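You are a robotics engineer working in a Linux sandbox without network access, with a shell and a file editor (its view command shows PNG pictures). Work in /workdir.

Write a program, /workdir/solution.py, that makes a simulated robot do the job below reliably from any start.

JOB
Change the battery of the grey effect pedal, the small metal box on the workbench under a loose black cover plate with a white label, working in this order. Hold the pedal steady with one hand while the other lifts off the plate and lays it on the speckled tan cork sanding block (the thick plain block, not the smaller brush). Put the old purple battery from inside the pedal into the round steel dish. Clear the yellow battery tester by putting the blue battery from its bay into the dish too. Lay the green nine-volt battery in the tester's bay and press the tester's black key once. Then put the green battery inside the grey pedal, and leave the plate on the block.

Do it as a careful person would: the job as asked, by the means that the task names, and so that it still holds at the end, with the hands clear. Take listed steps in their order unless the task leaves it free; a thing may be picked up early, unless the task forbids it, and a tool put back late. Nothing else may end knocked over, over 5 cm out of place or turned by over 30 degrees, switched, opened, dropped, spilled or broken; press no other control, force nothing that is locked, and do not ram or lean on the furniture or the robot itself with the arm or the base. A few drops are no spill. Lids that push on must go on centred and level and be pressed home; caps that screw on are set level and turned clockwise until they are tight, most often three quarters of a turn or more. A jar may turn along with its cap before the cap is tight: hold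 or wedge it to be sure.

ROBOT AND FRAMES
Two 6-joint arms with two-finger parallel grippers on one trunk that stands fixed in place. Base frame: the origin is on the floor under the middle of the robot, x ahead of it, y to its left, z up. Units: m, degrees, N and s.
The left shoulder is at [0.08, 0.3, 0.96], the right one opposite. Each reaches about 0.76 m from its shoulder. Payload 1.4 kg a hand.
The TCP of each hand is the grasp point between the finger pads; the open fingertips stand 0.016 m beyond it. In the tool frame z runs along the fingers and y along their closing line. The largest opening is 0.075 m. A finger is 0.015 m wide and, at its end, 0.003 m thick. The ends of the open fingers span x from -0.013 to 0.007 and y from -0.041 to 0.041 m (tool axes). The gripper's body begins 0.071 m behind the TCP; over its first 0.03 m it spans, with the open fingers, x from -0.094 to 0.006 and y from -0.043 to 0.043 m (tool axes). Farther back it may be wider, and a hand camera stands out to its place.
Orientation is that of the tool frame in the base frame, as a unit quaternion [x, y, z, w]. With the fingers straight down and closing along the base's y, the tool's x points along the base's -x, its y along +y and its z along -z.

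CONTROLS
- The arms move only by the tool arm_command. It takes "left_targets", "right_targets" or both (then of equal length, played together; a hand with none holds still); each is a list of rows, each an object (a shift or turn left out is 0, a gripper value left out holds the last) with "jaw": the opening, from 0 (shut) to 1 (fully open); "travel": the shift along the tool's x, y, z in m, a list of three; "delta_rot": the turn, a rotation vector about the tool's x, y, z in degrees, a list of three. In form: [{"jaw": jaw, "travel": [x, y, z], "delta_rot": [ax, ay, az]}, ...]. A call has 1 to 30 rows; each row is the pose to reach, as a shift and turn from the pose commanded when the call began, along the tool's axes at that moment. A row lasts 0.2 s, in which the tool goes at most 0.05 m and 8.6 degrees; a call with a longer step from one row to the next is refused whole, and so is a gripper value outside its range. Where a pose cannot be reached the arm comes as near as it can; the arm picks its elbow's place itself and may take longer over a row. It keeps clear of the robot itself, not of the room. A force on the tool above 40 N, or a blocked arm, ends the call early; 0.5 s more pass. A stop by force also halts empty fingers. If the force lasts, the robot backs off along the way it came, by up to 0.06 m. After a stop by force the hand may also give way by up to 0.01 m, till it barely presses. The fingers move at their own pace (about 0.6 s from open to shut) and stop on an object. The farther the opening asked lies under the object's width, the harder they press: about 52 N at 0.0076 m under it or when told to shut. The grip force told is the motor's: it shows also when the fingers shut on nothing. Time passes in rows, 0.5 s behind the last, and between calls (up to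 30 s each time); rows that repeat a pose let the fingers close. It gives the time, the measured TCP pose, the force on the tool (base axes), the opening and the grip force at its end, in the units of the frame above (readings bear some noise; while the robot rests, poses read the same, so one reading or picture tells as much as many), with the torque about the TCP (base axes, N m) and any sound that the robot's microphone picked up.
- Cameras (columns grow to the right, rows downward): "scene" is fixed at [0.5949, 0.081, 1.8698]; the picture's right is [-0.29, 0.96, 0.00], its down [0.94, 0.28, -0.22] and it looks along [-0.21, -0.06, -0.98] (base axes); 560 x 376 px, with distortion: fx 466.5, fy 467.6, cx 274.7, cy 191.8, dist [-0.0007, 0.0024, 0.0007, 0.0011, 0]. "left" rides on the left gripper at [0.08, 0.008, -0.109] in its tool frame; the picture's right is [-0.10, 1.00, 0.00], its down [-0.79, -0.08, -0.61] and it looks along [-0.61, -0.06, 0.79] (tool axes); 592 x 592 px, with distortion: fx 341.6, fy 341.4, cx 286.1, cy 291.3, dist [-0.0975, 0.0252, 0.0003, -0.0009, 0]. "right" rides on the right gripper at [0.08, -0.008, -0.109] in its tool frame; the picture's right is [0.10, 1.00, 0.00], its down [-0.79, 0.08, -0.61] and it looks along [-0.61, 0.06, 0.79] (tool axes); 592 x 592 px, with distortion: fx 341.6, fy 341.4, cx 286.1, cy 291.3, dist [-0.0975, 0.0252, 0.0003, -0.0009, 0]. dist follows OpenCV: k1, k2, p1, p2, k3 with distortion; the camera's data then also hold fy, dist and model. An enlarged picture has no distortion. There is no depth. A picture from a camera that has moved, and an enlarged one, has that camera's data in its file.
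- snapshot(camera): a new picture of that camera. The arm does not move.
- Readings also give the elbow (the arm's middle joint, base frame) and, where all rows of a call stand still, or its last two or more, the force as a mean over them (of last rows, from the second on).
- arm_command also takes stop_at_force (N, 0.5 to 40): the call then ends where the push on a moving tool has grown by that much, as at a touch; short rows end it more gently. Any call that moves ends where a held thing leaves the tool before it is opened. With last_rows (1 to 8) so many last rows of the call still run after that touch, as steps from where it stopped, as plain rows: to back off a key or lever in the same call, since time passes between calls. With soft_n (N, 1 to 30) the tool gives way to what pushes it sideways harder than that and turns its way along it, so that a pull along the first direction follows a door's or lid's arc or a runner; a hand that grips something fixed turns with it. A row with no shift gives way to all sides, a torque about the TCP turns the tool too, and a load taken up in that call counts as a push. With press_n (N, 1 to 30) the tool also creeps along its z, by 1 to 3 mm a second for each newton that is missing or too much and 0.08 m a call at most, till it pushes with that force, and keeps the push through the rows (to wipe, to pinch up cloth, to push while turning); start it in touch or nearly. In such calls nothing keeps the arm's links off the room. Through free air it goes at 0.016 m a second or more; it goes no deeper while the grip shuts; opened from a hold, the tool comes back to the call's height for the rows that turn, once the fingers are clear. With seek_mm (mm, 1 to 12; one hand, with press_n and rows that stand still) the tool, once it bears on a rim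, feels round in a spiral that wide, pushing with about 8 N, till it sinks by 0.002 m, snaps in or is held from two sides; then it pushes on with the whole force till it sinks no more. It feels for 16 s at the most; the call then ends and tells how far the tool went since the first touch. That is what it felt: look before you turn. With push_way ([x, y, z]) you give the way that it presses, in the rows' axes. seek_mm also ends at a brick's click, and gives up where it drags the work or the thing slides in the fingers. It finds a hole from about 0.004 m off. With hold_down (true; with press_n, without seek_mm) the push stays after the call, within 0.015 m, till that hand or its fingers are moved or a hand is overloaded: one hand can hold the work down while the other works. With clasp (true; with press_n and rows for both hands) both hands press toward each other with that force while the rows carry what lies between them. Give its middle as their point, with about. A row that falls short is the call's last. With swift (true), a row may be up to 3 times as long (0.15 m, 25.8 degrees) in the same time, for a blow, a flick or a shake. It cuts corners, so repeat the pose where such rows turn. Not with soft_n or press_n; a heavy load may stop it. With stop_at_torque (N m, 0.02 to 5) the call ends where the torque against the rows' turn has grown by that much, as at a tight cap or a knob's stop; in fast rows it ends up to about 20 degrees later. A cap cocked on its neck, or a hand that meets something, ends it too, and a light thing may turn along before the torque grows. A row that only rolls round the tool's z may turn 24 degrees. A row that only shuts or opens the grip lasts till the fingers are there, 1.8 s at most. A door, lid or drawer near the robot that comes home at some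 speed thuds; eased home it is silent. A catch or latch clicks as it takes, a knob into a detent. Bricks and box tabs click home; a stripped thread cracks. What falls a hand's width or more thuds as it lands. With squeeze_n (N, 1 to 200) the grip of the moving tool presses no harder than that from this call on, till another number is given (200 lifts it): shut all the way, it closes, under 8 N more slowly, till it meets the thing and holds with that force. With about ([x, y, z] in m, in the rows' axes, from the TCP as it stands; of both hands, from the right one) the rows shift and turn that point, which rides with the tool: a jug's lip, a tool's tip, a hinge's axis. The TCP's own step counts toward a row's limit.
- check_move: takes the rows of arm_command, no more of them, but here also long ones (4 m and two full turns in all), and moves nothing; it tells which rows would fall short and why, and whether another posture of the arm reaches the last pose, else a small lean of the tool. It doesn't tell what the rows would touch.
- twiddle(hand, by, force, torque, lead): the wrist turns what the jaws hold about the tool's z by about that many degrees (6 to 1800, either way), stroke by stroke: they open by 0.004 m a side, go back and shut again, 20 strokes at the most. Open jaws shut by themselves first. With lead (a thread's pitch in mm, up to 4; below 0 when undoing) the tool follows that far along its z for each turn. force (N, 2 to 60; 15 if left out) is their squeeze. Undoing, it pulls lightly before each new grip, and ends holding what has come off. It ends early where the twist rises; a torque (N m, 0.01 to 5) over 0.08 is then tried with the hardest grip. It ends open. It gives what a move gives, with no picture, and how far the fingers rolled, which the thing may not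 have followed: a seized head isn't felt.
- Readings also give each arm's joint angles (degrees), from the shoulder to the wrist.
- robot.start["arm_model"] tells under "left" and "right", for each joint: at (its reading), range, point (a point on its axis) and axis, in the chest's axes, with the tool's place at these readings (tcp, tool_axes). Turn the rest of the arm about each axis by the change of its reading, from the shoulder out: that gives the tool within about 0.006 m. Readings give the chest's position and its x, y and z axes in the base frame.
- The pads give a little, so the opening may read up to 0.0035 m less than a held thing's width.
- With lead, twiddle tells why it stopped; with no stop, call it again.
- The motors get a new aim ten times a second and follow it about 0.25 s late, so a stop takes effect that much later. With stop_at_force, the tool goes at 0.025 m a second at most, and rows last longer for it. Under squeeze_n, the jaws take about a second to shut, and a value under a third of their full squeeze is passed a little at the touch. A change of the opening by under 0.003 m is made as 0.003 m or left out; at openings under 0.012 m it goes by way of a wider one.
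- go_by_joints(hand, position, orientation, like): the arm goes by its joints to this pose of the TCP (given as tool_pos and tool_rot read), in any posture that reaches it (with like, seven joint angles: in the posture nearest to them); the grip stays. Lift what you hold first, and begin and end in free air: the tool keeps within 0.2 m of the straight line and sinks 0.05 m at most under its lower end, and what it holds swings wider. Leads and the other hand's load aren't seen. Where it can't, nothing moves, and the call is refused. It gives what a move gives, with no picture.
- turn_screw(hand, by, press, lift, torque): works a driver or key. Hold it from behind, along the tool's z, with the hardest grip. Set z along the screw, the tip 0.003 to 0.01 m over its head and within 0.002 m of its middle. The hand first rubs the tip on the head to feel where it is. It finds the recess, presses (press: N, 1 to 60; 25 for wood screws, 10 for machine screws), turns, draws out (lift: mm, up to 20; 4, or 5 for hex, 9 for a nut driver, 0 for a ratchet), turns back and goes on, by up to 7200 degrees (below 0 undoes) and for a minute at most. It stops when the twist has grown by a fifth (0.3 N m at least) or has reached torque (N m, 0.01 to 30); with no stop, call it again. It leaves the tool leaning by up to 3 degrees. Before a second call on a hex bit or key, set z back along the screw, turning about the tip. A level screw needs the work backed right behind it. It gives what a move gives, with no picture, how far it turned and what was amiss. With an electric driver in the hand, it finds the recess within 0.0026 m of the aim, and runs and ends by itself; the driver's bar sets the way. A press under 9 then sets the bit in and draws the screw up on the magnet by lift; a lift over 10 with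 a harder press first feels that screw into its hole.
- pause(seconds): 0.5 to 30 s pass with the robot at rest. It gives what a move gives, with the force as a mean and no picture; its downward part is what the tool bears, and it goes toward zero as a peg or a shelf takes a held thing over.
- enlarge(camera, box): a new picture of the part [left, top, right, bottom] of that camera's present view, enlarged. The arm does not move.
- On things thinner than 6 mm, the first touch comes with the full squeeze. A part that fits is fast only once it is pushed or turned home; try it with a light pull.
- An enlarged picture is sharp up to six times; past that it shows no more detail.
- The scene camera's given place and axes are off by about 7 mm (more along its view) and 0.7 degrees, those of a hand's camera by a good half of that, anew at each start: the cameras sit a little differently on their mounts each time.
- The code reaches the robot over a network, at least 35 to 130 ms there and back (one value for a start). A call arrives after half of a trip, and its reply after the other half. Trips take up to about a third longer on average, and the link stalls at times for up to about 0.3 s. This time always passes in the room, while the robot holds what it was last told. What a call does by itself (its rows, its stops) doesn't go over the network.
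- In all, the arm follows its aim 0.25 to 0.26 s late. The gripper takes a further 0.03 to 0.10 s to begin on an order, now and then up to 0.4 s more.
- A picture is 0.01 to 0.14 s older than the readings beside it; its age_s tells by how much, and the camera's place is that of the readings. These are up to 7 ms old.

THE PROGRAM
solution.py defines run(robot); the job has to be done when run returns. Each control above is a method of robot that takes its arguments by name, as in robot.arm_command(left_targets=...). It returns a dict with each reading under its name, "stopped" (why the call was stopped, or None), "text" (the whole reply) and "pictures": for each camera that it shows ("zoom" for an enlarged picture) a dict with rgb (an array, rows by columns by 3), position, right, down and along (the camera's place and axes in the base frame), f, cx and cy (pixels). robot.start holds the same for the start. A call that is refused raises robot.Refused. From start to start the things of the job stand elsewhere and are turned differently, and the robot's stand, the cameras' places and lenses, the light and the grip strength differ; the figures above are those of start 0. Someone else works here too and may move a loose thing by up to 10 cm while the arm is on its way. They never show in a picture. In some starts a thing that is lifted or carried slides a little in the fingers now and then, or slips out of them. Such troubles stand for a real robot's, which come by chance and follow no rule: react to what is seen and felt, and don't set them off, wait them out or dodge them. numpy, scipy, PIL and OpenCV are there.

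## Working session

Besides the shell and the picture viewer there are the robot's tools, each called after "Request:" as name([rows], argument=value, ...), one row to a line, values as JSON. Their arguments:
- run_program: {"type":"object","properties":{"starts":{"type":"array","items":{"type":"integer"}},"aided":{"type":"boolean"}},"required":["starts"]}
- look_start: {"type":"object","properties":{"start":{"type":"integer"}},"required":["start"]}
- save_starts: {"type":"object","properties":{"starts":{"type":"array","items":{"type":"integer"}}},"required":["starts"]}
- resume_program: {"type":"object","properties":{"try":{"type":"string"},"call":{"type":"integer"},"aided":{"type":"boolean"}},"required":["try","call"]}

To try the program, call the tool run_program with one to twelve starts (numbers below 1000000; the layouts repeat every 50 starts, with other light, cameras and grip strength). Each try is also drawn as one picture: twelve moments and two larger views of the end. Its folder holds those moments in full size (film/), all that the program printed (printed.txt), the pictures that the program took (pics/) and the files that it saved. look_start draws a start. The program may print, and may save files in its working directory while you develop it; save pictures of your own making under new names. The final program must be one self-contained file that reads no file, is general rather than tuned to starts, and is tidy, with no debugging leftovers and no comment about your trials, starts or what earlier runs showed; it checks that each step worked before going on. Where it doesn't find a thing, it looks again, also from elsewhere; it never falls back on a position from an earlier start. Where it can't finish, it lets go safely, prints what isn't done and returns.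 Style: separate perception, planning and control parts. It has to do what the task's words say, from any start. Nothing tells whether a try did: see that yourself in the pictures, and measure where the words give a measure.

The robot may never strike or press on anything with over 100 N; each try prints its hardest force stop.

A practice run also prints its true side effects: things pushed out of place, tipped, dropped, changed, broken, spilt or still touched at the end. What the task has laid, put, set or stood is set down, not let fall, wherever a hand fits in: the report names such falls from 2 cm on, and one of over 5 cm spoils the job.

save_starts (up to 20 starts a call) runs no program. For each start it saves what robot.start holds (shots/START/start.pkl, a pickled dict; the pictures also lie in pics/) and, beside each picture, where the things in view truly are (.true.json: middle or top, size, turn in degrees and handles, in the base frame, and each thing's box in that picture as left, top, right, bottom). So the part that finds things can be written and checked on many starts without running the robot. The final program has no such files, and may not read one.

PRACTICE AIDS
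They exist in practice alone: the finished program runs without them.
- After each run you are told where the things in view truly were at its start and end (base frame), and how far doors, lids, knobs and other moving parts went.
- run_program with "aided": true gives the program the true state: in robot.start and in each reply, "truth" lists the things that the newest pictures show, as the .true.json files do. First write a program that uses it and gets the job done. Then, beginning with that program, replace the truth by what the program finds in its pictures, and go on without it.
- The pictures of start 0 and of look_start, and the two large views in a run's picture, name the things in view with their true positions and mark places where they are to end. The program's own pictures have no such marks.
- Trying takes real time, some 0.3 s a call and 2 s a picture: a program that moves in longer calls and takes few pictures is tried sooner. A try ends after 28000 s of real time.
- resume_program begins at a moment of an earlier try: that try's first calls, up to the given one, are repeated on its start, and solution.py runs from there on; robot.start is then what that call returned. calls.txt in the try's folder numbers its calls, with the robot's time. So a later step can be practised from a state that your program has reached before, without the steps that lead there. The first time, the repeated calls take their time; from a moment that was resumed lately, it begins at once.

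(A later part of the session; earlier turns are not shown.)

Request:
run_program(starts=[139,158,159,160,161,162,163,164,165,166,167,168], aided=true)

```text
start 139: the program ran to its end; ended at 403 s after 223 calls; force stops 0; side effects: none; picture: runs/038_start139/film.png
truly, at the start (base frame, m): grey effect pedal middle [0.52, -0.07, 0.904], turned 0.0 degrees; pedal base plate middle [0.495, -0.064, 0.929], turned 0.0 degrees; sanding block middle [0.44, 0.051, 0.895], turned 75.0 degrees; old nine-volt battery middle [0.548, -0.071, 0.904], turned -90.0 degrees; steel parts dish middle [0.6, 0.1, 0.901], turned -90.0 degrees; blue nine-volt battery middle [0.552, -0.225, 0.902], turned -90.0 degrees; green nine-volt battery middle [0.475, -0.144, 0.888], turned 179.0 degrees; tester bay top [0.552, -0.223, 0.894], turned -90.0 degrees; battery test key middle [0.552, -0.285, 0.909], slid to -0.0 (shut 0.0, open 0.002); battery tester middle [0.57, -0.25, 0.893], turned -90.0 degrees; grey pedal jack middle [0.496, -0.109, 0.902], turned to 0.0 degrees (shut 0.0, open 8.0); volume pot middle [0.725, 0.27, 0.903], turned -90.0 degrees; pot holding block middle [0.725, 0.255, 0.895], turned -90.0 degrees; red hookup wire middle [0.725, 0.238, 0.908], turned -90.0 degrees
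truly, at the end (base frame, m): grey effect pedal middle [0.52, -0.071, 0.904], turned 0.0 degrees; pedal base plate middle [0.442, 0.048, 0.911], turned -105.0 degrees; sanding block middle [0.44, 0.05, 0.895], turned 75.0 degrees; old nine-volt battery middle [0.587, 0.085, 0.902], turned -150.0 degrees; steel parts dish middle [0.6, 0.1, 0.901], turned -90.0 degrees; blue nine-volt battery middle [0.584, 0.118, 0.902], turned -149.0 degrees; green nine-volt battery middle [0.548, -0.071, 0.904], turned -89.0 degrees; tester bay top [0.56, -0.225, 0.894], turned -91.0 degrees; battery test key middle [0.558, -0.286, 0.909], slid to -0.0 (shut 0.0, open 0.002); grey pedal jack middle [0.496, -0.11, 0.902], turned to 0.0 degrees (shut 0.0, open 8.0); battery tester middle [0.577, -0.251, 0.893], turned -91.0 degrees
truly, parts that move: battery test key slides from 0 (shut) to 2 (open) mm: -0 at the start, -0 to 2 on the way, -0 at the end; grey pedal jack turns from 0 (shut) to 8 (open) degrees: 0 at the start, 0 to 0 on the way, 0 at the end
Trying again: the blue battery slipped out of the right hand.
The battery is changed.
real time 461

start 158: the program ran to its end; ended at 334 s after 202 calls; force stops 0; side effects: none; picture: runs/038_start158/film.png
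truly, at the start (base frame, m): grey effect pedal middle [0.52, -0.02, 0.904], turned 0.0 degrees; pedal base plate middle [0.495, -0.014, 0.929], turned 0.0 degrees; sanding block middle [0.445, 0.239, 0.895], turned -123.0 degrees; old nine-volt battery middle [0.548, -0.021, 0.904], turned -90.0 degrees; steel parts dish middle [0.6, 0.15, 0.901], turned -90.0 degrees; blue nine-volt battery middle [0.552, -0.175, 0.902], turned -90.0 degrees; green nine-volt battery middle [0.463, -0.112, 0.888], turned 157.0 degrees; tester bay top [0.552, -0.173, 0.894], turned -90.0 degrees; battery test key middle [0.552, -0.235, 0.909], slid to -0.0 (shut 0.0, open 0.002); battery tester middle [0.57, -0.2, 0.893], turned -90.0 degrees; grey pedal jack middle [0.496, -0.059, 0.902], turned to 0.0 degrees (shut 0.0, open 8.0); pot holding block middle [0.725, 0.305, 0.895], turned -90.0 degrees; volume pot middle [0.725, 0.32, 0.903], turned -90.0 degrees; red hookup wire middle [0.725, 0.288, 0.908], turned -90.0 degrees; desoldering wick middle [0.741, 0.164, 0.884], turned -20.0 degrees; top bench drawer middle [0.585, -0.62, 0.76], slid to 0.0 (shut 0.0, open 0.36)
truly, at the end (base frame, m): grey effect pedal middle [0.52, -0.019, 0.904], turned 3.0 degrees; pedal base plate middle [0.449, 0.242, 0.911], turned 57.0 degrees; sanding block middle [0.445, 0.239, 0.895], turned -123.0 degrees; old nine-volt battery middle [0.605, 0.123, 0.902], turned 0.0 degrees; steel parts dish middle [0.6, 0.15, 0.901], turned -90.0 degrees; blue nine-volt battery middle [0.584, 0.168, 0.902], turned 0.0 degrees; green nine-volt battery middle [0.553, -0.017, 0.904], turned -87.0 degrees; tester bay top [0.554, -0.172, 0.894], turned -90.0 degrees; battery test key middle [0.554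, -0.234, 0.909], slid to -0.0 (shut 0.0, open 0.002); battery tester middle [0.572, -0.199, 0.893], turned -90.0 degrees; grey pedal jack middle [0.498, -0.059, 0.902], turned to 0.0 degrees (shut 0.0, open 8.0)
truly, parts that move: battery test key slides from 0 (shut) to 2 (open) mm: -0 at the start, -0 to 2 on the way, -0 at the end; grey pedal jack turns from 0 (shut) to 8 (open) degrees: 0 at the start, 0 to 0 on the way, 0 at the end; top bench drawer slides from 0 (shut) to 360 (open) mm: 0 at the start, 0 to 0 on the way, 0 at the end
Trying again: the green battery is not where it was.
The battery is changed.
real time 413

start 159: the program ran to its end; ended at 323 s after 190 calls; force stops 0; side effects: none; picture: runs/038_start159/film.png
truly, at the start (base frame, m): grey effect pedal middle [0.47, -0.02, 0.904], turned 0.0 degrees; pedal base plate middle [0.445, -0.014, 0.929], turned 0.0 degrees; sanding block middle [0.381, 0.161, 0.895], turned -52.0 degrees; old nine-volt battery middle [0.498, -0.021, 0.904], turned -90.0 degrees; steel parts dish middle [0.54, 0.135, 0.901], turned 3.0 degrees; blue nine-volt battery middle [0.502, -0.175, 0.902], turned -90.0 degrees; green nine-volt battery middle [0.427, -0.134, 0.888], turned -3.0 degrees; tester bay top [0.502, -0.173, 0.894], turned -90.0 degrees; battery test key middle [0.502, -0.235, 0.909], slid to -0.0 (shut 0.0, open 0.002); battery tester middle [0.52, -0.2, 0.893], turned -90.0 degrees; grey pedal jack middle [0.446, -0.059, 0.902], turned to 0.0 degrees (shut 0.0, open 8.0); desoldering wick middle [0.691, 0.164, 0.884], turned -20.0 degrees; scorched soldering board middle [0.715, 0.315, 0.883], turned -90.0 degrees; red plectrum middle [0.664, 0.095,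 0.881], turned -60.0 degrees; top bench drawer middle [0.535, -0.62, 0.76], slid to 0.0 (shut 0.0, open 0.36); spare guitar neck middle [0.678, -0.459, 0.89], turned -90.0 degrees
truly, at the end (base frame, m): grey effect pedal middle [0.471, -0.02, 0.904], turned 0.0 degrees; pedal base plate middle [0.385, 0.16, 0.911], turned -53.0 degrees; sanding block middle [0.381, 0.161, 0.895], turned -52.0 degrees; old nine-volt battery middle [0.526, 0.121, 0.902], turned -151.0 degrees; steel parts dish middle [0.54, 0.135, 0.901], turned 3.0 degrees; blue nine-volt battery middle [0.561, 0.157, 0.902], turned -61.0 degrees; green nine-volt battery middle [0.502, -0.019, 0.904], turned -90.0 degrees; tester bay top [0.504, -0.173, 0.894], turned -90.0 degrees; battery test key middle [0.504, -0.235, 0.909], slid to -0.0 (shut 0.0, open 0.002); battery tester middle [0.522, -0.2, 0.893], turned -90.0 degrees; grey pedal jack middle [0.446, -0.059, 0.902], turned to 0.0 degrees (shut 0.0, open 8.0); volume pot middle [0.675, 0.32, 0.903], turned -90.0 degrees; pot holding block middle [0.675, 0.305, 0.895], turned -90.0 degrees; red hookup wire middle [0.675, 0.288, 0.908], turned -90.0 degrees
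truly, parts that move: battery test key slides from 0 (shut) to 2 (open) mm: -0 at the start, -0 to 2 on the way, -0 at the end; grey pedal jack turns from 0 (shut) to 8 (open) degrees: 0 at the start, 0 to 0 on the way, 0 at the end; top bench drawer slides from 0 (shut) to 360 (open) mm: 0 at the start, 0 to 0 on the way, 0 at the end
Trying again: the right hand has no clean grip on the green battery.
The battery is changed.
real time 383

start 160: the program ran to its end; ended at 381 s after 248 calls; force stops 0; side effects: none; picture: runs/038_start160/film.png
truly, at the start (base frame, m): grey effect pedal middle [0.47, -0.02, 0.904], turned 0.0 degrees; pedal base plate middle [0.445, -0.014, 0.929], turned 0.0 degrees; sanding block middle [0.375, 0.134, 0.895], turned -88.0 degrees; old nine-volt battery middle [0.498, -0.021, 0.904], turned -90.0 degrees; steel parts dish middle [0.55, 0.15, 0.901], turned -90.0 degrees; blue nine-volt battery middle [0.502, -0.175, 0.902], turned -90.0 degrees; green nine-volt battery middle [0.44, -0.134, 0.888], turned -47.0 degrees; tester bay top [0.502, -0.173, 0.894], turned -90.0 degrees; battery test key middle [0.502, -0.235, 0.909], slid to -0.0 (shut 0.0, open 0.002); battery tester middle [0.52, -0.2, 0.893], turned -90.0 degrees; grey pedal jack middle [0.446, -0.059, 0.902], turned to 0.0 degrees (shut 0.0, open 8.0); pot holding block middle [0.675, 0.305, 0.895], turned -90.0 degrees; volume pot middle [0.675, 0.32, 0.903], turned -90.0 degrees; red hookup wire middle [0.675, 0.288, 0.908], turned -90.0 degrees; desoldering wick middle [0.691, 0.164, 0.884], turned -20.0 degrees; scorched soldering board middle [0.715, 0.315, 0.883], turned -90.0 degrees
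truly, at the end (base frame, m): grey effect pedal middle [0.47, -0.02, 0.904], turned 0.0 degrees; pedal base plate middle [0.375, 0.134, 0.911], turned -88.0 degrees; sanding block middle [0.374, 0.133, 0.895], turned -87.0 degrees; old nine-volt battery middle [0.535, 0.13, 0.902], turned -30.0 degrees; steel parts dish middle [0.55, 0.15, 0.901], turned -90.0 degrees; blue nine-volt battery middle [0.569, 0.167, 0.902], turned 150.0 degrees; green nine-volt battery middle [0.501, -0.021, 0.904], turned -90.0 degrees; tester bay top [0.504, -0.174, 0.894], turned -90.0 degrees; battery test key middle [0.503, -0.236, 0.909], slid to -0.0 (shut 0.0, open 0.002); battery tester middle [0.521, -0.2, 0.893], turned -90.0 degrees; grey pedal jack middle [0.446, -0.058, 0.902], turned to 0.0 degrees (shut 0.0, open 8.0); volume pot middle [0.675, 0.32, 0.903], turned -90.0 degrees; pot holding block middle [0.675, 0.305, 0.895], turned -90.0 degrees; red hookup wire middle [0.675, 0.288, 0.908], turned -90.0 degrees
truly, parts that move: battery test key slides from 0 (shut) to 2 (open) mm: -0 at the start, -0 to 2 on the way, -0 at the end; grey pedal jack turns from 0 (shut) to 8 (open) degrees: 0 at the start, 0 to 0 on the way, 0 at the end; top bench drawer slides from 0 (shut) to 360 (open) mm: 0 at the start, 0 to 0 on the way, 0 at the end
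Trying again: the blue battery slipped out of the right hand.
The battery is changed.
real time 452

start 161: the program ran to its end; ended at 369 s after 225 calls; force stops 0; side effects: none; picture: runs/038_start161/film.png
truly, at the start (base frame, m): grey effect pedal middle [0.52, 0.03, 0.904], turned 0.0 degrees; pedal base plate middle [0.495, 0.036, 0.929], turned 0.0 degrees; sanding block middle [0.445, 0.181, 0.895], turned 4.0 degrees; old nine-volt battery middle [0.548, 0.029, 0.904], turned -90.0 degrees; steel parts dish middle [0.6, 0.2, 0.901], turned -90.0 degrees; blue nine-volt battery middle [0.552, -0.125, 0.902], turned -90.0 degrees; green nine-volt battery middle [0.443, -0.059, 0.888], turned -170.0 degrees; tester bay top [0.552, -0.123, 0.894], turned -90.0 degrees; battery test key middle [0.552, -0.185, 0.909], slid to -0.0 (shut 0.0, open 0.002); battery tester middle [0.57, -0.15, 0.893], turned -90.0 degrees; top bench drawer middle [0.585, -0.57, 0.76], slid to 0.0 (shut 0.0, open 0.36); pot holding block middle [0.725, 0.355, 0.895], turned -90.0 degrees; red hookup wire middle [0.725, 0.338, 0.908], turned -90.0 degrees; volume pot middle [0.725, 0.37, 0.903], turned -90.0 degrees; desoldering wick middle [0.741, 0.214, 0.884], turned -20.0 degrees; red plectrum middle [0.714, 0.145, 0.881], turned -60.0 degrees
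truly, at the end (base frame, m): grey effect pedal middle [0.521, 0.03, 0.904], turned 0.0 degrees; pedal base plate middle [0.45, 0.182, 0.911], turned 5.0 degrees; old nine-volt battery middle [0.587, 0.181, 0.902], turned -30.0 degrees; steel parts dish middle [0.6, 0.2, 0.901], turned -90.0 degrees; blue nine-volt battery middle [0.604, 0.225, 0.902], turned 0.0 degrees; green nine-volt battery middle [0.551, 0.031, 0.904], turned -81.0 degrees; tester bay top [0.555, -0.122, 0.894], turned -91.0 degrees; battery test key middle [0.554, -0.184, 0.909], slid to -0.0 (shut 0.0, open 0.002); battery tester middle [0.572, -0.149, 0.893], turned -91.0 degrees; grey pedal jack middle [0.497, -0.009, 0.902], turned to 0.0 degrees (shut 0.0, open 8.0)
truly, parts that move: battery test key slides from 0 (shut) to 2 (open) mm: -0 at the start, -0 to 2 on the way, -0 at the end; top bench drawer slides from 0 (shut) to 360 (open) mm: 0 at the start, 0 to 0 on the way, 0 at the end; grey pedal jack turns from 0 (shut) to 8 (open) degrees: 0 at the start, 0 to 0 on the way, 0 at the end
The battery is changed.
real time 430

start 162: the program ran to its end; ended at 399 s after 227 calls; force stops 0; side effects: none; picture: runs/038_start162/film.png
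truly, at the start (base frame, m): grey effect pedal middle [0.47, 0.03, 0.904], turned 0.0 degrees; pedal base plate middle [0.445, 0.036, 0.929], turned 0.0 degrees; sanding block middle [0.397, 0.188, 0.895], turned 53.0 degrees; old nine-volt battery middle [0.498, 0.029, 0.904], turned -90.0 degrees; steel parts dish middle [0.55, 0.2, 0.901], turned -90.0 degrees; blue nine-volt battery middle [0.502, -0.125, 0.902], turned -90.0 degrees; green nine-volt battery middle [0.454, -0.076, 0.888], turned 90.0 degrees; tester bay top [0.502, -0.123, 0.894], turned -90.0 degrees; battery test key middle [0.502, -0.185, 0.909], slid to -0.0 (shut 0.0, open 0.002); battery tester middle [0.52, -0.15, 0.893], turned -90.0 degrees; top bench drawer middle [0.535, -0.57, 0.76], slid to 0.0 (shut 0.0, open 0.36); red plectrum middle [0.664, 0.145, 0.881], turned -60.0 degrees; spare guitar neck middle [0.678, -0.409, 0.89], turned -90.0 degrees; blue plectrum middle [0.66, 0.109, 0.881], turned 10.0 degrees; scorched soldering board middle [0.715, 0.365, 0.883], turned -90.0 degrees; second bench drawer middle [0.535, -0.57, 0.615], slid to 0.0 (shut 0.0, open 0.36)
truly, at the end (base frame, m): grey effect pedal middle [0.47, 0.029, 0.904], turned 0.0 degrees; pedal base plate middle [0.402, 0.19, 0.911], turned 54.0 degrees; old nine-volt battery middle [0.571, 0.218, 0.902], turned -59.0 degrees; steel parts dish middle [0.55, 0.2, 0.901], turned -90.0 degrees; blue nine-volt battery middle [0.534, 0.181, 0.902], turned -30.0 degrees; green nine-volt battery middle [0.502, 0.031, 0.904], turned -88.0 degrees; tester bay top [0.504, -0.125, 0.894], turned -90.0 degrees; battery test key middle [0.503, -0.186, 0.909], slid to -0.0 (shut 0.0, open 0.002); battery tester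 middle [0.521, -0.151, 0.893], turned -90.0 degrees; grey pedal jack middle [0.446, -0.009, 0.902], turned to -0.0 degrees (shut 0.0, open 8.0); volume pot middle [0.675, 0.37, 0.903], turned -90.0 degrees; red hookup wire middle [0.675, 0.338, 0.908], turned -90.0 degrees; pot holding block middle [0.675, 0.355, 0.895], turned -90.0 degrees
truly, parts that move: battery test key slides from 0 (shut) to 2 (open) mm: -0 at the start, -0 to 2 on the way, -0 at the end; top bench drawer slides from 0 (shut) to 360 (open) mm: 0 at the start, 0 to 0 on the way, 0 at the end; second bench drawer slides from 0 (shut) to 360 (open) mm: 0 at the start, 0 to 0 on the way, 0 at the end; grey pedal jack turns from 0 (shut) to 8 (open) degrees: 0 at the start, 0 to 0 on the way, -0 at the end
Trying again: the pedal is not where it was.
The battery is changed.
real time 463

start 163: the program ran to its end; ended at 316 s after 170 calls; force stops 0; side effects: none; picture: runs/038_start163/film.png
truly, at the start (base frame, m): grey effect pedal middle [0.42, 0.03, 0.904], turned 0.0 degrees; pedal base plate middle [0.395, 0.036, 0.929], turned 0.0 degrees; sanding block middle [0.324, 0.187, 0.895], turned -92.0 degrees; old nine-volt battery middle [0.448, 0.029, 0.904], turned -90.0 degrees; steel parts dish middle [0.5, 0.2, 0.901], turned -90.0 degrees; blue nine-volt battery middle [0.452, -0.125, 0.902], turned -90.0 degrees; green nine-volt battery middle [0.322, -0.113, 0.888], turned 103.0 degrees; tester bay top [0.452, -0.123, 0.894], turned -90.0 degrees; battery test key middle [0.452, -0.185, 0.909], slid to -0.0 (shut 0.0, open 0.002); red hookup wire middle [0.625, 0.338, 0.908], turned -90.0 degrees; volume pot middle [0.625, 0.37, 0.903],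 turned -90.0 degrees; pot holding block middle [0.625, 0.355, 0.895], turned -90.0 degrees; desoldering wick middle [0.641, 0.214, 0.884], turned -20.0 degrees; red plectrum middle [0.614, 0.145, 0.881], turned -60.0 degrees; top bench drawer middle [0.485, -0.57, 0.76], slid to 0.0 (shut 0.0, open 0.36); blue plectrum middle [0.61, 0.109, 0.881], turned 10.0 degrees
truly, at the end (base frame, m): grey effect pedal middle [0.421, 0.03, 0.904], turned 0.0 degrees; pedal base plate middle [0.325, 0.187, 0.911], turned -92.0 degrees; sanding block middle [0.324, 0.187, 0.895], turned -92.0 degrees; old nine-volt battery middle [0.521, 0.18, 0.902], turned 29.0 degrees; steel parts dish middle [0.5, 0.2, 0.901], turned -90.0 degrees; blue nine-volt battery middle [0.487, 0.219, 0.902], turned 30.0 degrees; green nine-volt battery middle [0.452, 0.032, 0.904], turned -91.0 degrees; tester bay top [0.449, -0.124, 0.894], turned -89.0 degrees; battery test key middle [0.45, -0.185, 0.909], slid to -0.0 (shut 0.0, open 0.002); battery tester middle [0.467, -0.15, 0.893], turned -89.0 degrees; grey pedal jack middle [0.397, -0.009, 0.902], turned to 0.0 degrees (shut 0.0, open 8.0); volume pot middle [0.625, 0.37, 0.903], turned -90.0 degrees; red hookup wire middle [0.625, 0.338, 0.908], turned -90.0 degrees; pot holding block middle [0.625, 0.355, 0.895], turned -90.0 degrees; spare guitar neck middle [0.628, -0.409, 0.89], turned -90.0 degrees; desoldering wick middle [0.641, 0.214, 0.884], turned -20.0 degrees
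truly, parts that move: battery test key slides from 0 (shut) to 2 (open) mm: -0 at the start, -0 to 2 on the way, -0 at the end; top bench drawer slides from 0 (shut) to 360 (open) mm: 0 at the start, 0 to 0 on the way, 0 at the end; grey pedal jack turns from 0 (shut) to 8 (open) degrees: 0 at the start, 0 to 0 on the way, 0 at the end
The battery is changed.
real time 370

start 164: the program ran to its end; ended at 331 s after 190 calls; force stops 0; side effects: none; picture: runs/038_start164/film.png
truly, at the start (base frame, m): grey effect pedal middle [0.52, -0.02, 0.904], turned 0.0 degrees; pedal base plate middle [0.495, -0.014, 0.929], turned 0.0 degrees; sanding block middle [0.452, 0.178, 0.895], turned 52.0 degrees; old nine-volt battery middle [0.548, -0.021, 0.904], turned -90.0 degrees; steel parts dish middle [0.6, 0.15, 0.901], turned -90.0 degrees; blue nine-volt battery middle [0.552, -0.175, 0.902], turned -90.0 degrees; green nine-volt battery middle [0.432, -0.122, 0.888], turned 123.0 degrees; tester bay top [0.552, -0.173, 0.894], turned -90.0 degrees; battery test key middle [0.552, -0.235, 0.909], slid to -0.0 (shut 0.0, open 0.002); battery tester middle [0.57, -0.2, 0.893], turned -90.0 degrees; grey pedal jack middle [0.496, -0.059, 0.902], turned to 0.0 degrees (shut 0.0, open 8.0); pot holding block middle [0.725, 0.305, 0.895], turned -90.0 degrees; volume pot middle [0.725, 0.32, 0.903], turned -90.0 degrees; red hookup wire middle [0.725, 0.288, 0.908], turned -90.0 degrees; desoldering wick middle [0.741, 0.164, 0.884], turned -20.0 degrees; top bench drawer middle [0.585, -0.62, 0.76], slid to 0.0 (shut 0.0, open 0.36)
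truly, at the end (base frame, m): grey effect pedal middle [0.522, -0.018, 0.904], turned 1.0 degrees; pedal base plate middle [0.455, 0.181, 0.911], turned 51.0 degrees; sanding block middle [0.452, 0.178, 0.895], turned 51.0 degrees; old nine-volt battery middle [0.604, 0.123, 0.902], turned 1.0 degrees; steel parts dish middle [0.6, 0.15, 0.901], turned -90.0 degrees; blue nine-volt battery middle [0.601, 0.175, 0.902], turned 0.0 degrees; green nine-volt battery middle [0.554, -0.016, 0.904], turned -89.0 degrees; tester bay top [0.557, -0.177, 0.894], turned -89.0 degrees; battery test key middle [0.557, -0.239, 0.909], slid to -0.0 (shut 0.0, open 0.002); battery tester middle [0.574, -0.204, 0.893], turned -89.0 degrees; grey pedal jack middle [0.498, -0.057, 0.902], turned to 0.0 degrees (shut 0.0, open 8.0)
truly, parts that move: battery test key slides from 0 (shut) to 2 (open) mm: -0 at the start, -0 to 2 on the way, -0 at the end; grey pedal jack turns from 0 (shut) to 8 (open) degrees: 0 at the start, 0 to 0 on the way, 0 at the end; top bench drawer slides from 0 (shut) to 360 (open) mm: 0 at the start, 0 to 0 on the way, 0 at the end
The battery is changed.
real time 398

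start 165: the program ran to its end; ended at 331 s after 201 calls; force stops 0; side effects: none; picture: runs/038_start165/film.png
truly, at the start (base frame, m): grey effect pedal middle [0.47, -0.02, 0.904], turned 0.0 degrees; pedal base plate middle [0.445, -0.014, 0.929], turned 0.0 degrees; sanding block middle [0.388, 0.197, 0.895], turned -22.0 degrees; old nine-volt battery middle [0.498, -0.021, 0.904], turned -90.0 degrees; steel parts dish middle [0.55, 0.15, 0.901], turned -90.0 degrees; blue nine-volt battery middle [0.502, -0.175, 0.902], turned -90.0 degrees; green nine-volt battery middle [0.363, -0.116, 0.888], turned -16.0 degrees; tester bay top [0.502, -0.173, 0.894], turned -90.0 degrees; battery test key middle [0.502, -0.235, 0.909], slid to -0.0 (shut 0.0, open 0.002); battery tester middle [0.52, -0.2, 0.893], turned -90.0 degrees; grey pedal jack middle [0.446, -0.059, 0.902], turned to 0.0 degrees (shut 0.0, open 8.0); pot holding block middle [0.675, 0.305, 0.895], turned -90.0 degrees; volume pot middle [0.675, 0.32, 0.903], turned -90.0 degrees; red hookup wire middle [0.675, 0.288, 0.908], turned -90.0 degrees; desoldering wick middle [0.691, 0.164, 0.884], turned -20.0 degrees; scorched soldering board middle [0.715, 0.315, 0.883], turned -90.0 degrees
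truly, at the end (base frame, m): grey effect pedal middle [0.47, -0.02, 0.904], turned 0.0 degrees; pedal base plate middle [0.392, 0.198, 0.911], turned -22.0 degrees; sanding block middle [0.388, 0.197, 0.895], turned -22.0 degrees; old nine-volt battery middle [0.555, 0.123, 0.902], turned -1.0 degrees; steel parts dish middle [0.55, 0.15, 0.901], turned -90.0 degrees; blue nine-volt battery middle [0.537, 0.175, 0.902], turned -150.0 degrees; green nine-volt battery middle [0.5, -0.019, 0.904], turned -90.0 degrees; tester bay top [0.502, -0.173, 0.894], turned -90.0 degrees; battery test key middle [0.502, -0.235, 0.909], slid to -0.0 (shut 0.0, open 0.002); battery tester middle [0.519, -0.2, 0.893], turned -90.0 degrees; grey pedal jack middle [0.446, -0.059, 0.902], turned to 0.0 degrees (shut 0.0, open 8.0); volume pot middle [0.675, 0.32, 0.903], turned -90.0 degrees; pot holding block middle [0.675, 0.305, 0.895], turned -90.0 degrees; red hookup wire middle [0.675, 0.288, 0.908], turned -90.0 degrees
truly, parts that move: battery test key slides from 0 (shut) to 2 (open) mm: -0 at the start, -0 to 2 on the way, -0 at the end; grey pedal jack turns from 0 (shut) to 8 (open) degrees: 0 at the start, 0 to 0 on the way, 0 at the end; top bench drawer slides from 0 (shut) to 360 (open) mm: 0 at the start, 0 to 0 on the way, 0 at the end
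The battery is changed.
real time 395

start 166: the program ran to its end; ended at 344 s after 200 calls; force stops 0; side effects: none; picture: runs/038_start166/film.png
truly, at the start (base frame, m): grey effect pedal middle [0.47, -0.02, 0.904], turned 0.0 degrees; pedal base plate middle [0.445, -0.014, 0.929], turned 0.0 degrees; sanding block middle [0.394, 0.18, 0.895], turned -169.0 degrees; old nine-volt battery middle [0.498, -0.021, 0.904], turned -90.0 degrees; steel parts dish middle [0.55, 0.15, 0.901], turned -90.0 degrees; blue nine-volt battery middle [0.502, -0.175, 0.902], turned -90.0 degrees; green nine-volt battery middle [0.443, -0.164, 0.888], turned -87.0 degrees; tester bay top [0.502, -0.173, 0.894], turned -90.0 degrees; battery test key middle [0.502, -0.235, 0.909], slid to -0.0 (shut 0.0, open 0.002); battery tester middle [0.52, -0.2, 0.893], turned -90.0 degrees; desoldering wick middle [0.691, 0.164, 0.884], turned -20.0 degrees; scorched soldering board middle [0.715, 0.315, 0.883], turned -90.0 degrees; top bench drawer middle [0.535, -0.62, 0.76], slid to 0.0 (shut 0.0, open 0.36); red plectrum middle [0.664, 0.095, 0.881], turned -60.0 degrees; spare guitar neck middle [0.678, -0.459, 0.89], turned -90.0 degrees; blue plectrum middle [0.66, 0.059, 0.881], turned 10.0 degrees
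truly, at the end (base frame, m): grey effect pedal middle [0.47, -0.02, 0.904], turned 0.0 degrees; pedal base plate middle [0.395, 0.179, 0.911], turned 10.0 degrees; old nine-volt battery middle [0.537, 0.13, 0.902], turned -30.0 degrees; steel parts dish middle [0.55, 0.15, 0.901], turned -90.0 degrees; blue nine-volt battery middle [0.569, 0.168, 0.902], turned -31.0 degrees; green nine-volt battery middle [0.502, -0.019, 0.904], turned -91.0 degrees; tester bay top [0.503, -0.175, 0.894], turned -90.0 degrees; battery test key middle [0.502, -0.237, 0.909], slid to -0.0 (shut 0.0, open 0.002); battery tester middle [0.52, -0.202, 0.893], turned -90.0 degrees; grey pedal jack middle [0.445, -0.058, 0.902], turned to 0.0 degrees (shut 0.0, open 8.0); volume pot middle [0.675, 0.32, 0.903], turned -90.0 degrees; pot holding block middle [0.675, 0.305, 0.895], turned -90.0 degrees; red hookup wire middle [0.675, 0.288, 0.908], turned -90.0 degrees
truly, parts that move: battery test key slides from 0 (shut) to 2 (open) mm: -0 at the start, -0 to 2 on the way, -0 at the end; top bench drawer slides from 0 (shut) to 360 (open) mm: 0 at the start, 0 to 0 on the way, 0 at the end; grey pedal jack turns from 0 (shut) to 8 (open) degrees: 0 at the start, 0 to 0 on the way, 0 at the end
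Trying again: the green battery is not where it was.
The battery is changed.
real time 435

start 167: the program ran to its end; ended at 362 s after 221 calls; force stops 0; side effects: none; picture: runs/038_start167/film.png
truly, at the start (base frame, m): grey effect pedal middle [0.47, 0.03, 0.904], turned 0.0 degrees; pedal base plate middle [0.445, 0.036, 0.929], turned 0.0 degrees; sanding block middle [0.389, 0.186, 0.895], turned -160.0 degrees; old nine-volt battery middle [0.498, 0.029, 0.904], turned -90.0 degrees; steel parts dish middle [0.55, 0.2, 0.901], turned -90.0 degrees; blue nine-volt battery middle [0.502, -0.125, 0.902], turned -90.0 degrees; green nine-volt battery middle [0.474, -0.036, 0.888], turned -174.0 degrees; tester bay top [0.502, -0.123, 0.894], turned -90.0 degrees; battery test key middle [0.502, -0.185, 0.909], slid to -0.0 (shut 0.0, open 0.002); battery tester middle [0.52, -0.15, 0.893], turned -90.0 degrees; top bench drawer middle [0.535, -0.57, 0.76], slid to 0.0 (shut 0.0, open 0.36); desoldering wick middle [0.691, 0.214, 0.884], turned -20.0 degrees; red plectrum middle [0.664, 0.145, 0.881], turned -60.0 degrees; spare guitar neck middle [0.678, -0.409, 0.89], turned -90.0 degrees; blue plectrum middle [0.66, 0.109, 0.881], turned 10.0 degrees; second bench drawer middle [0.535, -0.57, 0.615], slid to 0.0 (shut 0.0, open 0.36)
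truly, at the end (base frame, m): grey effect pedal middle [0.471, 0.03, 0.904], turned 0.0 degrees; pedal base plate middle [0.395, 0.186, 0.911], turned 20.0 degrees; old nine-volt battery middle [0.556, 0.174, 0.902], turned 0.0 degrees; steel parts dish middle [0.55, 0.2, 0.901], turned -90.0 degrees; blue nine-volt battery middle [0.533, 0.22, 0.902], turned 30.0 degrees; green nine-volt battery middle [0.501, 0.029, 0.904], turned -90.0 degrees; tester bay top [0.504, -0.123, 0.894], turned -90.0 degrees; battery test key middle [0.503, -0.184, 0.909], slid to -0.0 (shut 0.0, open 0.002); battery tester middle [0.521, -0.149, 0.893], turned -90.0 degrees; grey pedal jack middle [0.448, -0.009, 0.902], turned to 0.0 degrees (shut 0.0, open 8.0); volume pot middle [0.675, 0.37, 0.903], turned -90.0 degrees; red hookup wire middle [0.675, 0.338, 0.908], turned -90.0 degrees; pot holding block middle [0.675, 0.355, 0.895], turned -90.0 degrees; desoldering wick middle [0.691, 0.214, 0.884], turned -20.0 degrees; spare guitar neck middle [0.678, -0.409, 0.89], turned -90.0 degrees
truly, parts that move: battery test key slides from 0 (shut) to 2 (open) mm: -0 at the start, -0 to 2 on the way, -0 at the end; top bench drawer slides from 0 (shut) to 360 (open) mm: 0 at the start, 0 to 0 on the way, 0 at the end; second bench drawer slides from 0 (shut) to 360 (open) mm: 0 at the start, 0 to 0 on the way, 0 at the end; grey pedal jack turns from 0 (shut) to 8 (open) degrees: 0 at the start, 0 to 0 on the way, 0 at the end
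The battery is changed.
real time 421

start 168: the program ran to its end; ended at 295 s after 187 calls; force stops 0; side effects: none; picture: runs/038_start168/film.png
truly, at the start (base frame, m): grey effect pedal middle [0.47, -0.02, 0.904], turned 0.0 degrees; pedal base plate middle [0.445, -0.014, 0.929], turned 0.0 degrees; sanding block middle [0.384, 0.15, 0.895], turned -26.0 degrees; old nine-volt battery middle [0.498, -0.021, 0.904], turned -90.0 degrees; steel parts dish middle [0.55, 0.15, 0.901], turned -90.0 degrees; blue nine-volt battery middle [0.502, -0.175, 0.902], turned -90.0 degrees; green nine-volt battery middle [0.376, -0.177, 0.888], turned -40.0 degrees; tester bay top [0.502, -0.173, 0.894], turned -90.0 degrees; battery test key middle [0.502, -0.235, 0.909], slid to -0.0 (shut 0.0, open 0.002); battery tester middle [0.52, -0.2, 0.893], turned -90.0 degrees; grey pedal jack middle [0.446, -0.059, 0.902], turned to 0.0 degrees (shut 0.0, open 8.0); top bench drawer middle [0.535, -0.62, 0.76], slid to 0.0 (shut 0.0, open 0.36); scorched soldering board middle [0.715, 0.315, 0.883], turned -90.0 degrees; spare guitar neck middle [0.678, -0.459, 0.89], turned -90.0 degrees; red plectrum middle [0.664, 0.095, 0.881], turned -60.0 degrees; blue plectrum middle [0.66, 0.059, 0.881], turned 10.0 degrees
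truly, at the end (base frame, m): grey effect pedal middle [0.471, -0.019, 0.904], turned -1.0 degrees; pedal base plate middle [0.389, 0.148, 0.911], turned -26.0 degrees; sanding block middle [0.384, 0.15, 0.895], turned -26.0 degrees; old nine-volt battery middle [0.571, 0.167, 0.902], turned -61.0 degrees; steel parts dish middle [0.55, 0.15, 0.901], turned -90.0 degrees; blue nine-volt battery middle [0.534, 0.134, 0.902], turned -61.0 degrees; green nine-volt battery middle [0.502, -0.02, 0.904], turned -91.0 degrees; tester bay top [0.501, -0.171, 0.894], turned -90.0 degrees; battery test key middle [0.501, -0.233, 0.909], slid to -0.0 (shut 0.0, open 0.002); battery tester middle [0.519, -0.198, 0.893], turned -90.0 degrees; grey pedal jack middle [0.446, -0.058, 0.902], turned to 0.0 degrees (shut 0.0, open 8.0); volume pot middle [0.675, 0.32, 0.903], turned -90.0 degrees; pot holding block middle [0.675, 0.305, 0.895], turned -90.0 degrees; red hookup wire middle [0.675, 0.288, 0.908], turned -90.0 degrees
truly, parts that move: battery test key slides from 0 (shut) to 2 (open) mm: -0 at the start, -0 to 2 on the way, -0 at the end; grey pedal jack turns from 0 (shut) to 8 (open) degrees: 0 at the start, 0 to 0 on the way, 0 at the end; top bench drawer slides from 0 (shut) to 360 (open) mm: 0 at the start, 0 to 0 on the way, 0 at the end
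The battery is changed.
real time 355
```

```bash
cd /workdir; cat dev/tr.sh; grep -n "Trying again" -B28 -A6 runs/038_start159/trace.txt | cut -c1-220 | head -80
```

```text
#!/bin/bash
# tr.sh RUN_start pattern lines : condensed trace from the last match of a pattern on
f=/workdir/runs/$1/trace.txt; n=$(grep -n "$2" $f | tail -1 | cut -d: -f1)
tail -n +$n $f | grep -vE "steer" | grep -vE "^   #[0-9]+ t=[0-9]+ [a-z]+ rows=[0-9]+  " | sed -E 's/(pla|tes|dis|blo|pur|blu)[?*]? [0-9.]+\/[0-9]+ e\[[^]]*\]-?[0-9]* ?\|? ?//g; s/corr \[[^]]*\] //; s/np.float64//g; s/([0-9]\.[0-9]{4})[0-9]+/\1/g' | cut -c1-170 | head -$3
205-  look #141 right 0.3s/m25 corr [-0.1 -0.8  0.6  0.1  0.1 -0. ] tes 0.91/206 e[  0.4 -10.9   0. ]-0 | gre 0.99/24 e[  1.3 -11.2   0.5]-0
206-  steer miss [-0.4 -1.9 -4.6  0. ] angle 0.7
207-   #142 t=255 right rows=2  [ 503.2 -232.5  938.5] w=0.0 g=40 F= [-1.3 -0.4 -0.1]
208-   #143 t=256 right rows=2  [ 500.9 -232.6  935.3] w=0.0 g=40 F= [-2.4 -0.5 -0.7]
209-   #144 t=257 right rows=2  [ 501.  -232.6  935.2] w=0.0 g=40 F= [-2.7  0.1 -0.5]
210-   #145 t=258 right rows=2  [ 501.  -232.6  935.2] w=0.0 g=41 F= [-2.9 -1.2 -0.2]
211-   #146 t=259 right rows=2  [ 501.  -232.6  935.2] w=0.0 g=40 F= [-3.6  0.2  0.3]
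212-  look #147 right 0.3s/m24 corr [-0.1  0.3  0.5 -0.1  0.1  0. ] tes 0.91/203 e[  0.3 -11.1   0. ]-0 | gre 0.99/24 e[  1.5 -11.2   0.6]-0
213-  steer miss [-0.2  1.1  1.2 -0. ] angle 0.8
214-   #148 t=261 right rows=5  [ 501.6 -232.6  925.6] w=0.0 g=40 F= [3.2 0.3 8.3] heard=click
215-  lowered; off by [-0.6  0.2 -1.8] (0.012, inf) {}
216-   #149 t=262 right rows=3  [ 500.  -233.2  939.9] w=0.0 g=41 F= [-5.5 -1.3 -2. ]
217-MOVE green battery
218-INSPECT green battery
219-   #150 t=264 right rows=6  [ 486.9 -169.8 1005.2] w=0.0 g=40 F= [-0.7 -0.1 -2.4]
220-  look #151 right 0.5s/m16 corr [ 1.  -0.4 -1.3  0.2  0.  -0.1] ped 0.89/158 e[  0.6 -10.7   0. ]-1 | tes 0.91/220 e[  0.4 -10.8   0. ]0 | dis 0.71/76 e[  0.3 -10.8  -0. ] | gre 0.97/24 e[  1.2 -11.5   0.5]-0
221- plan 0.4s ('right green battery cost 3.17 at [ 499.2 -185.1  923.7] yaw 90 pitch 30 roll 0 open 35', '->', 'pedal', '')
222-   #152 t=266 right rows=1 jaw=35.0 [ 486.6 -169.6 1005.7] w=35.0 g=0 F= [2.5 0.6 0.1]
223- approach right green battery cost 3.17 at [ 499.2 -185.1  923.7] yaw 90 pitch 30 roll 0 open 35
224-   #153 t=270 right rows=17  [ 494.1 -172.5  959.5] w=35.0 g=0 F= [-1.4  0.2  0.6]
225-  look #154 right 0.4s/m16 corr [-1.4  0.5  1.3 -0.5 -0.2 -0. ] ped 0.82/106 e[  0.6 -10.8   0. ]-1 | tes 0.93/157 e[  1.3 -11.1   0. ]-0 | gre 0.93/42 e[  0.7 -11.2   0.5]-0
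226-   #155 t=272 right rows=4  [ 497.8 -172.3  932.1] w=35.0 g=0 F= [-2.2  0.2 -0.2]
227-  look #156 right 0.4s/m17 corr [ 0.4 -0.2 -0.5 -0.  -0.  -0. ] ped 0.81/92 e[  0.4 -11.    0. ]-1 | tes 0.94/160 e[  1.2 -11.    0. ]-0 | gre 0.91/41 e[  0.6 -10.9   0.5]-0
228-  steer miss [ 0.4 -1.   1.6  0.2] angle 0.3
229-   #157 t=274 right rows=4  [ 497.2 -172.6  917.7] w=35.0 g=0 F= [ 0.  -0.3  1.1]
230-  lowered; off by [-0.4  0.6 -5.5] (np.float64(0.00297314506162754), np.float64(0.0015089516461241532)) {}
231-   #158 t=280 right rows=1 jaw=0.0 [ 497.1 -173.   917.9] w=29.4 g=54 F= [-0.8  0.   0.6]
232-   #159 t=280 right rows=1 jaw=35.0 [ 497.1 -173.3  918. ] w=35.6 g=0 F= [-1.4 -0.3  0.4]
233:PRINT Trying again: the right hand has no clean grip on the green battery.
234-   #160 t=282 right rows=3  [ 495.1 -173.7  933.3] w=35.6 g=0 F= [-3.5 -0.2 -1.7]
235-MOVE green battery
236-INSPECT green battery
237-   #161 t=286 right rows=19  [ 488.1 -171.2 1012.2] w=35.6 g=0 F= [-0.5 -0.3 -2.4]
238-  look #162 right 0.7s/m15 corr [ 0.2 -0.7 -0.9  0.5  0.1 -0.2] ped 0.89/161 e[  0.3 -10.7   0. ]-1 | tes 0.88/220 e[ -0.7 -10.1   0. ]-0 | dis 0.69/78 e[  0.2 -10.8  -0. ] | gre 0.98/24 e[  0.1 -11.    0.3]-1
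239- plan 0.4s ('right green battery cost 3.52 at [ 495.8 -181.1  923.3] yaw -1 pitch 32 roll -2 open 68', '->', 'pedal', '')
```

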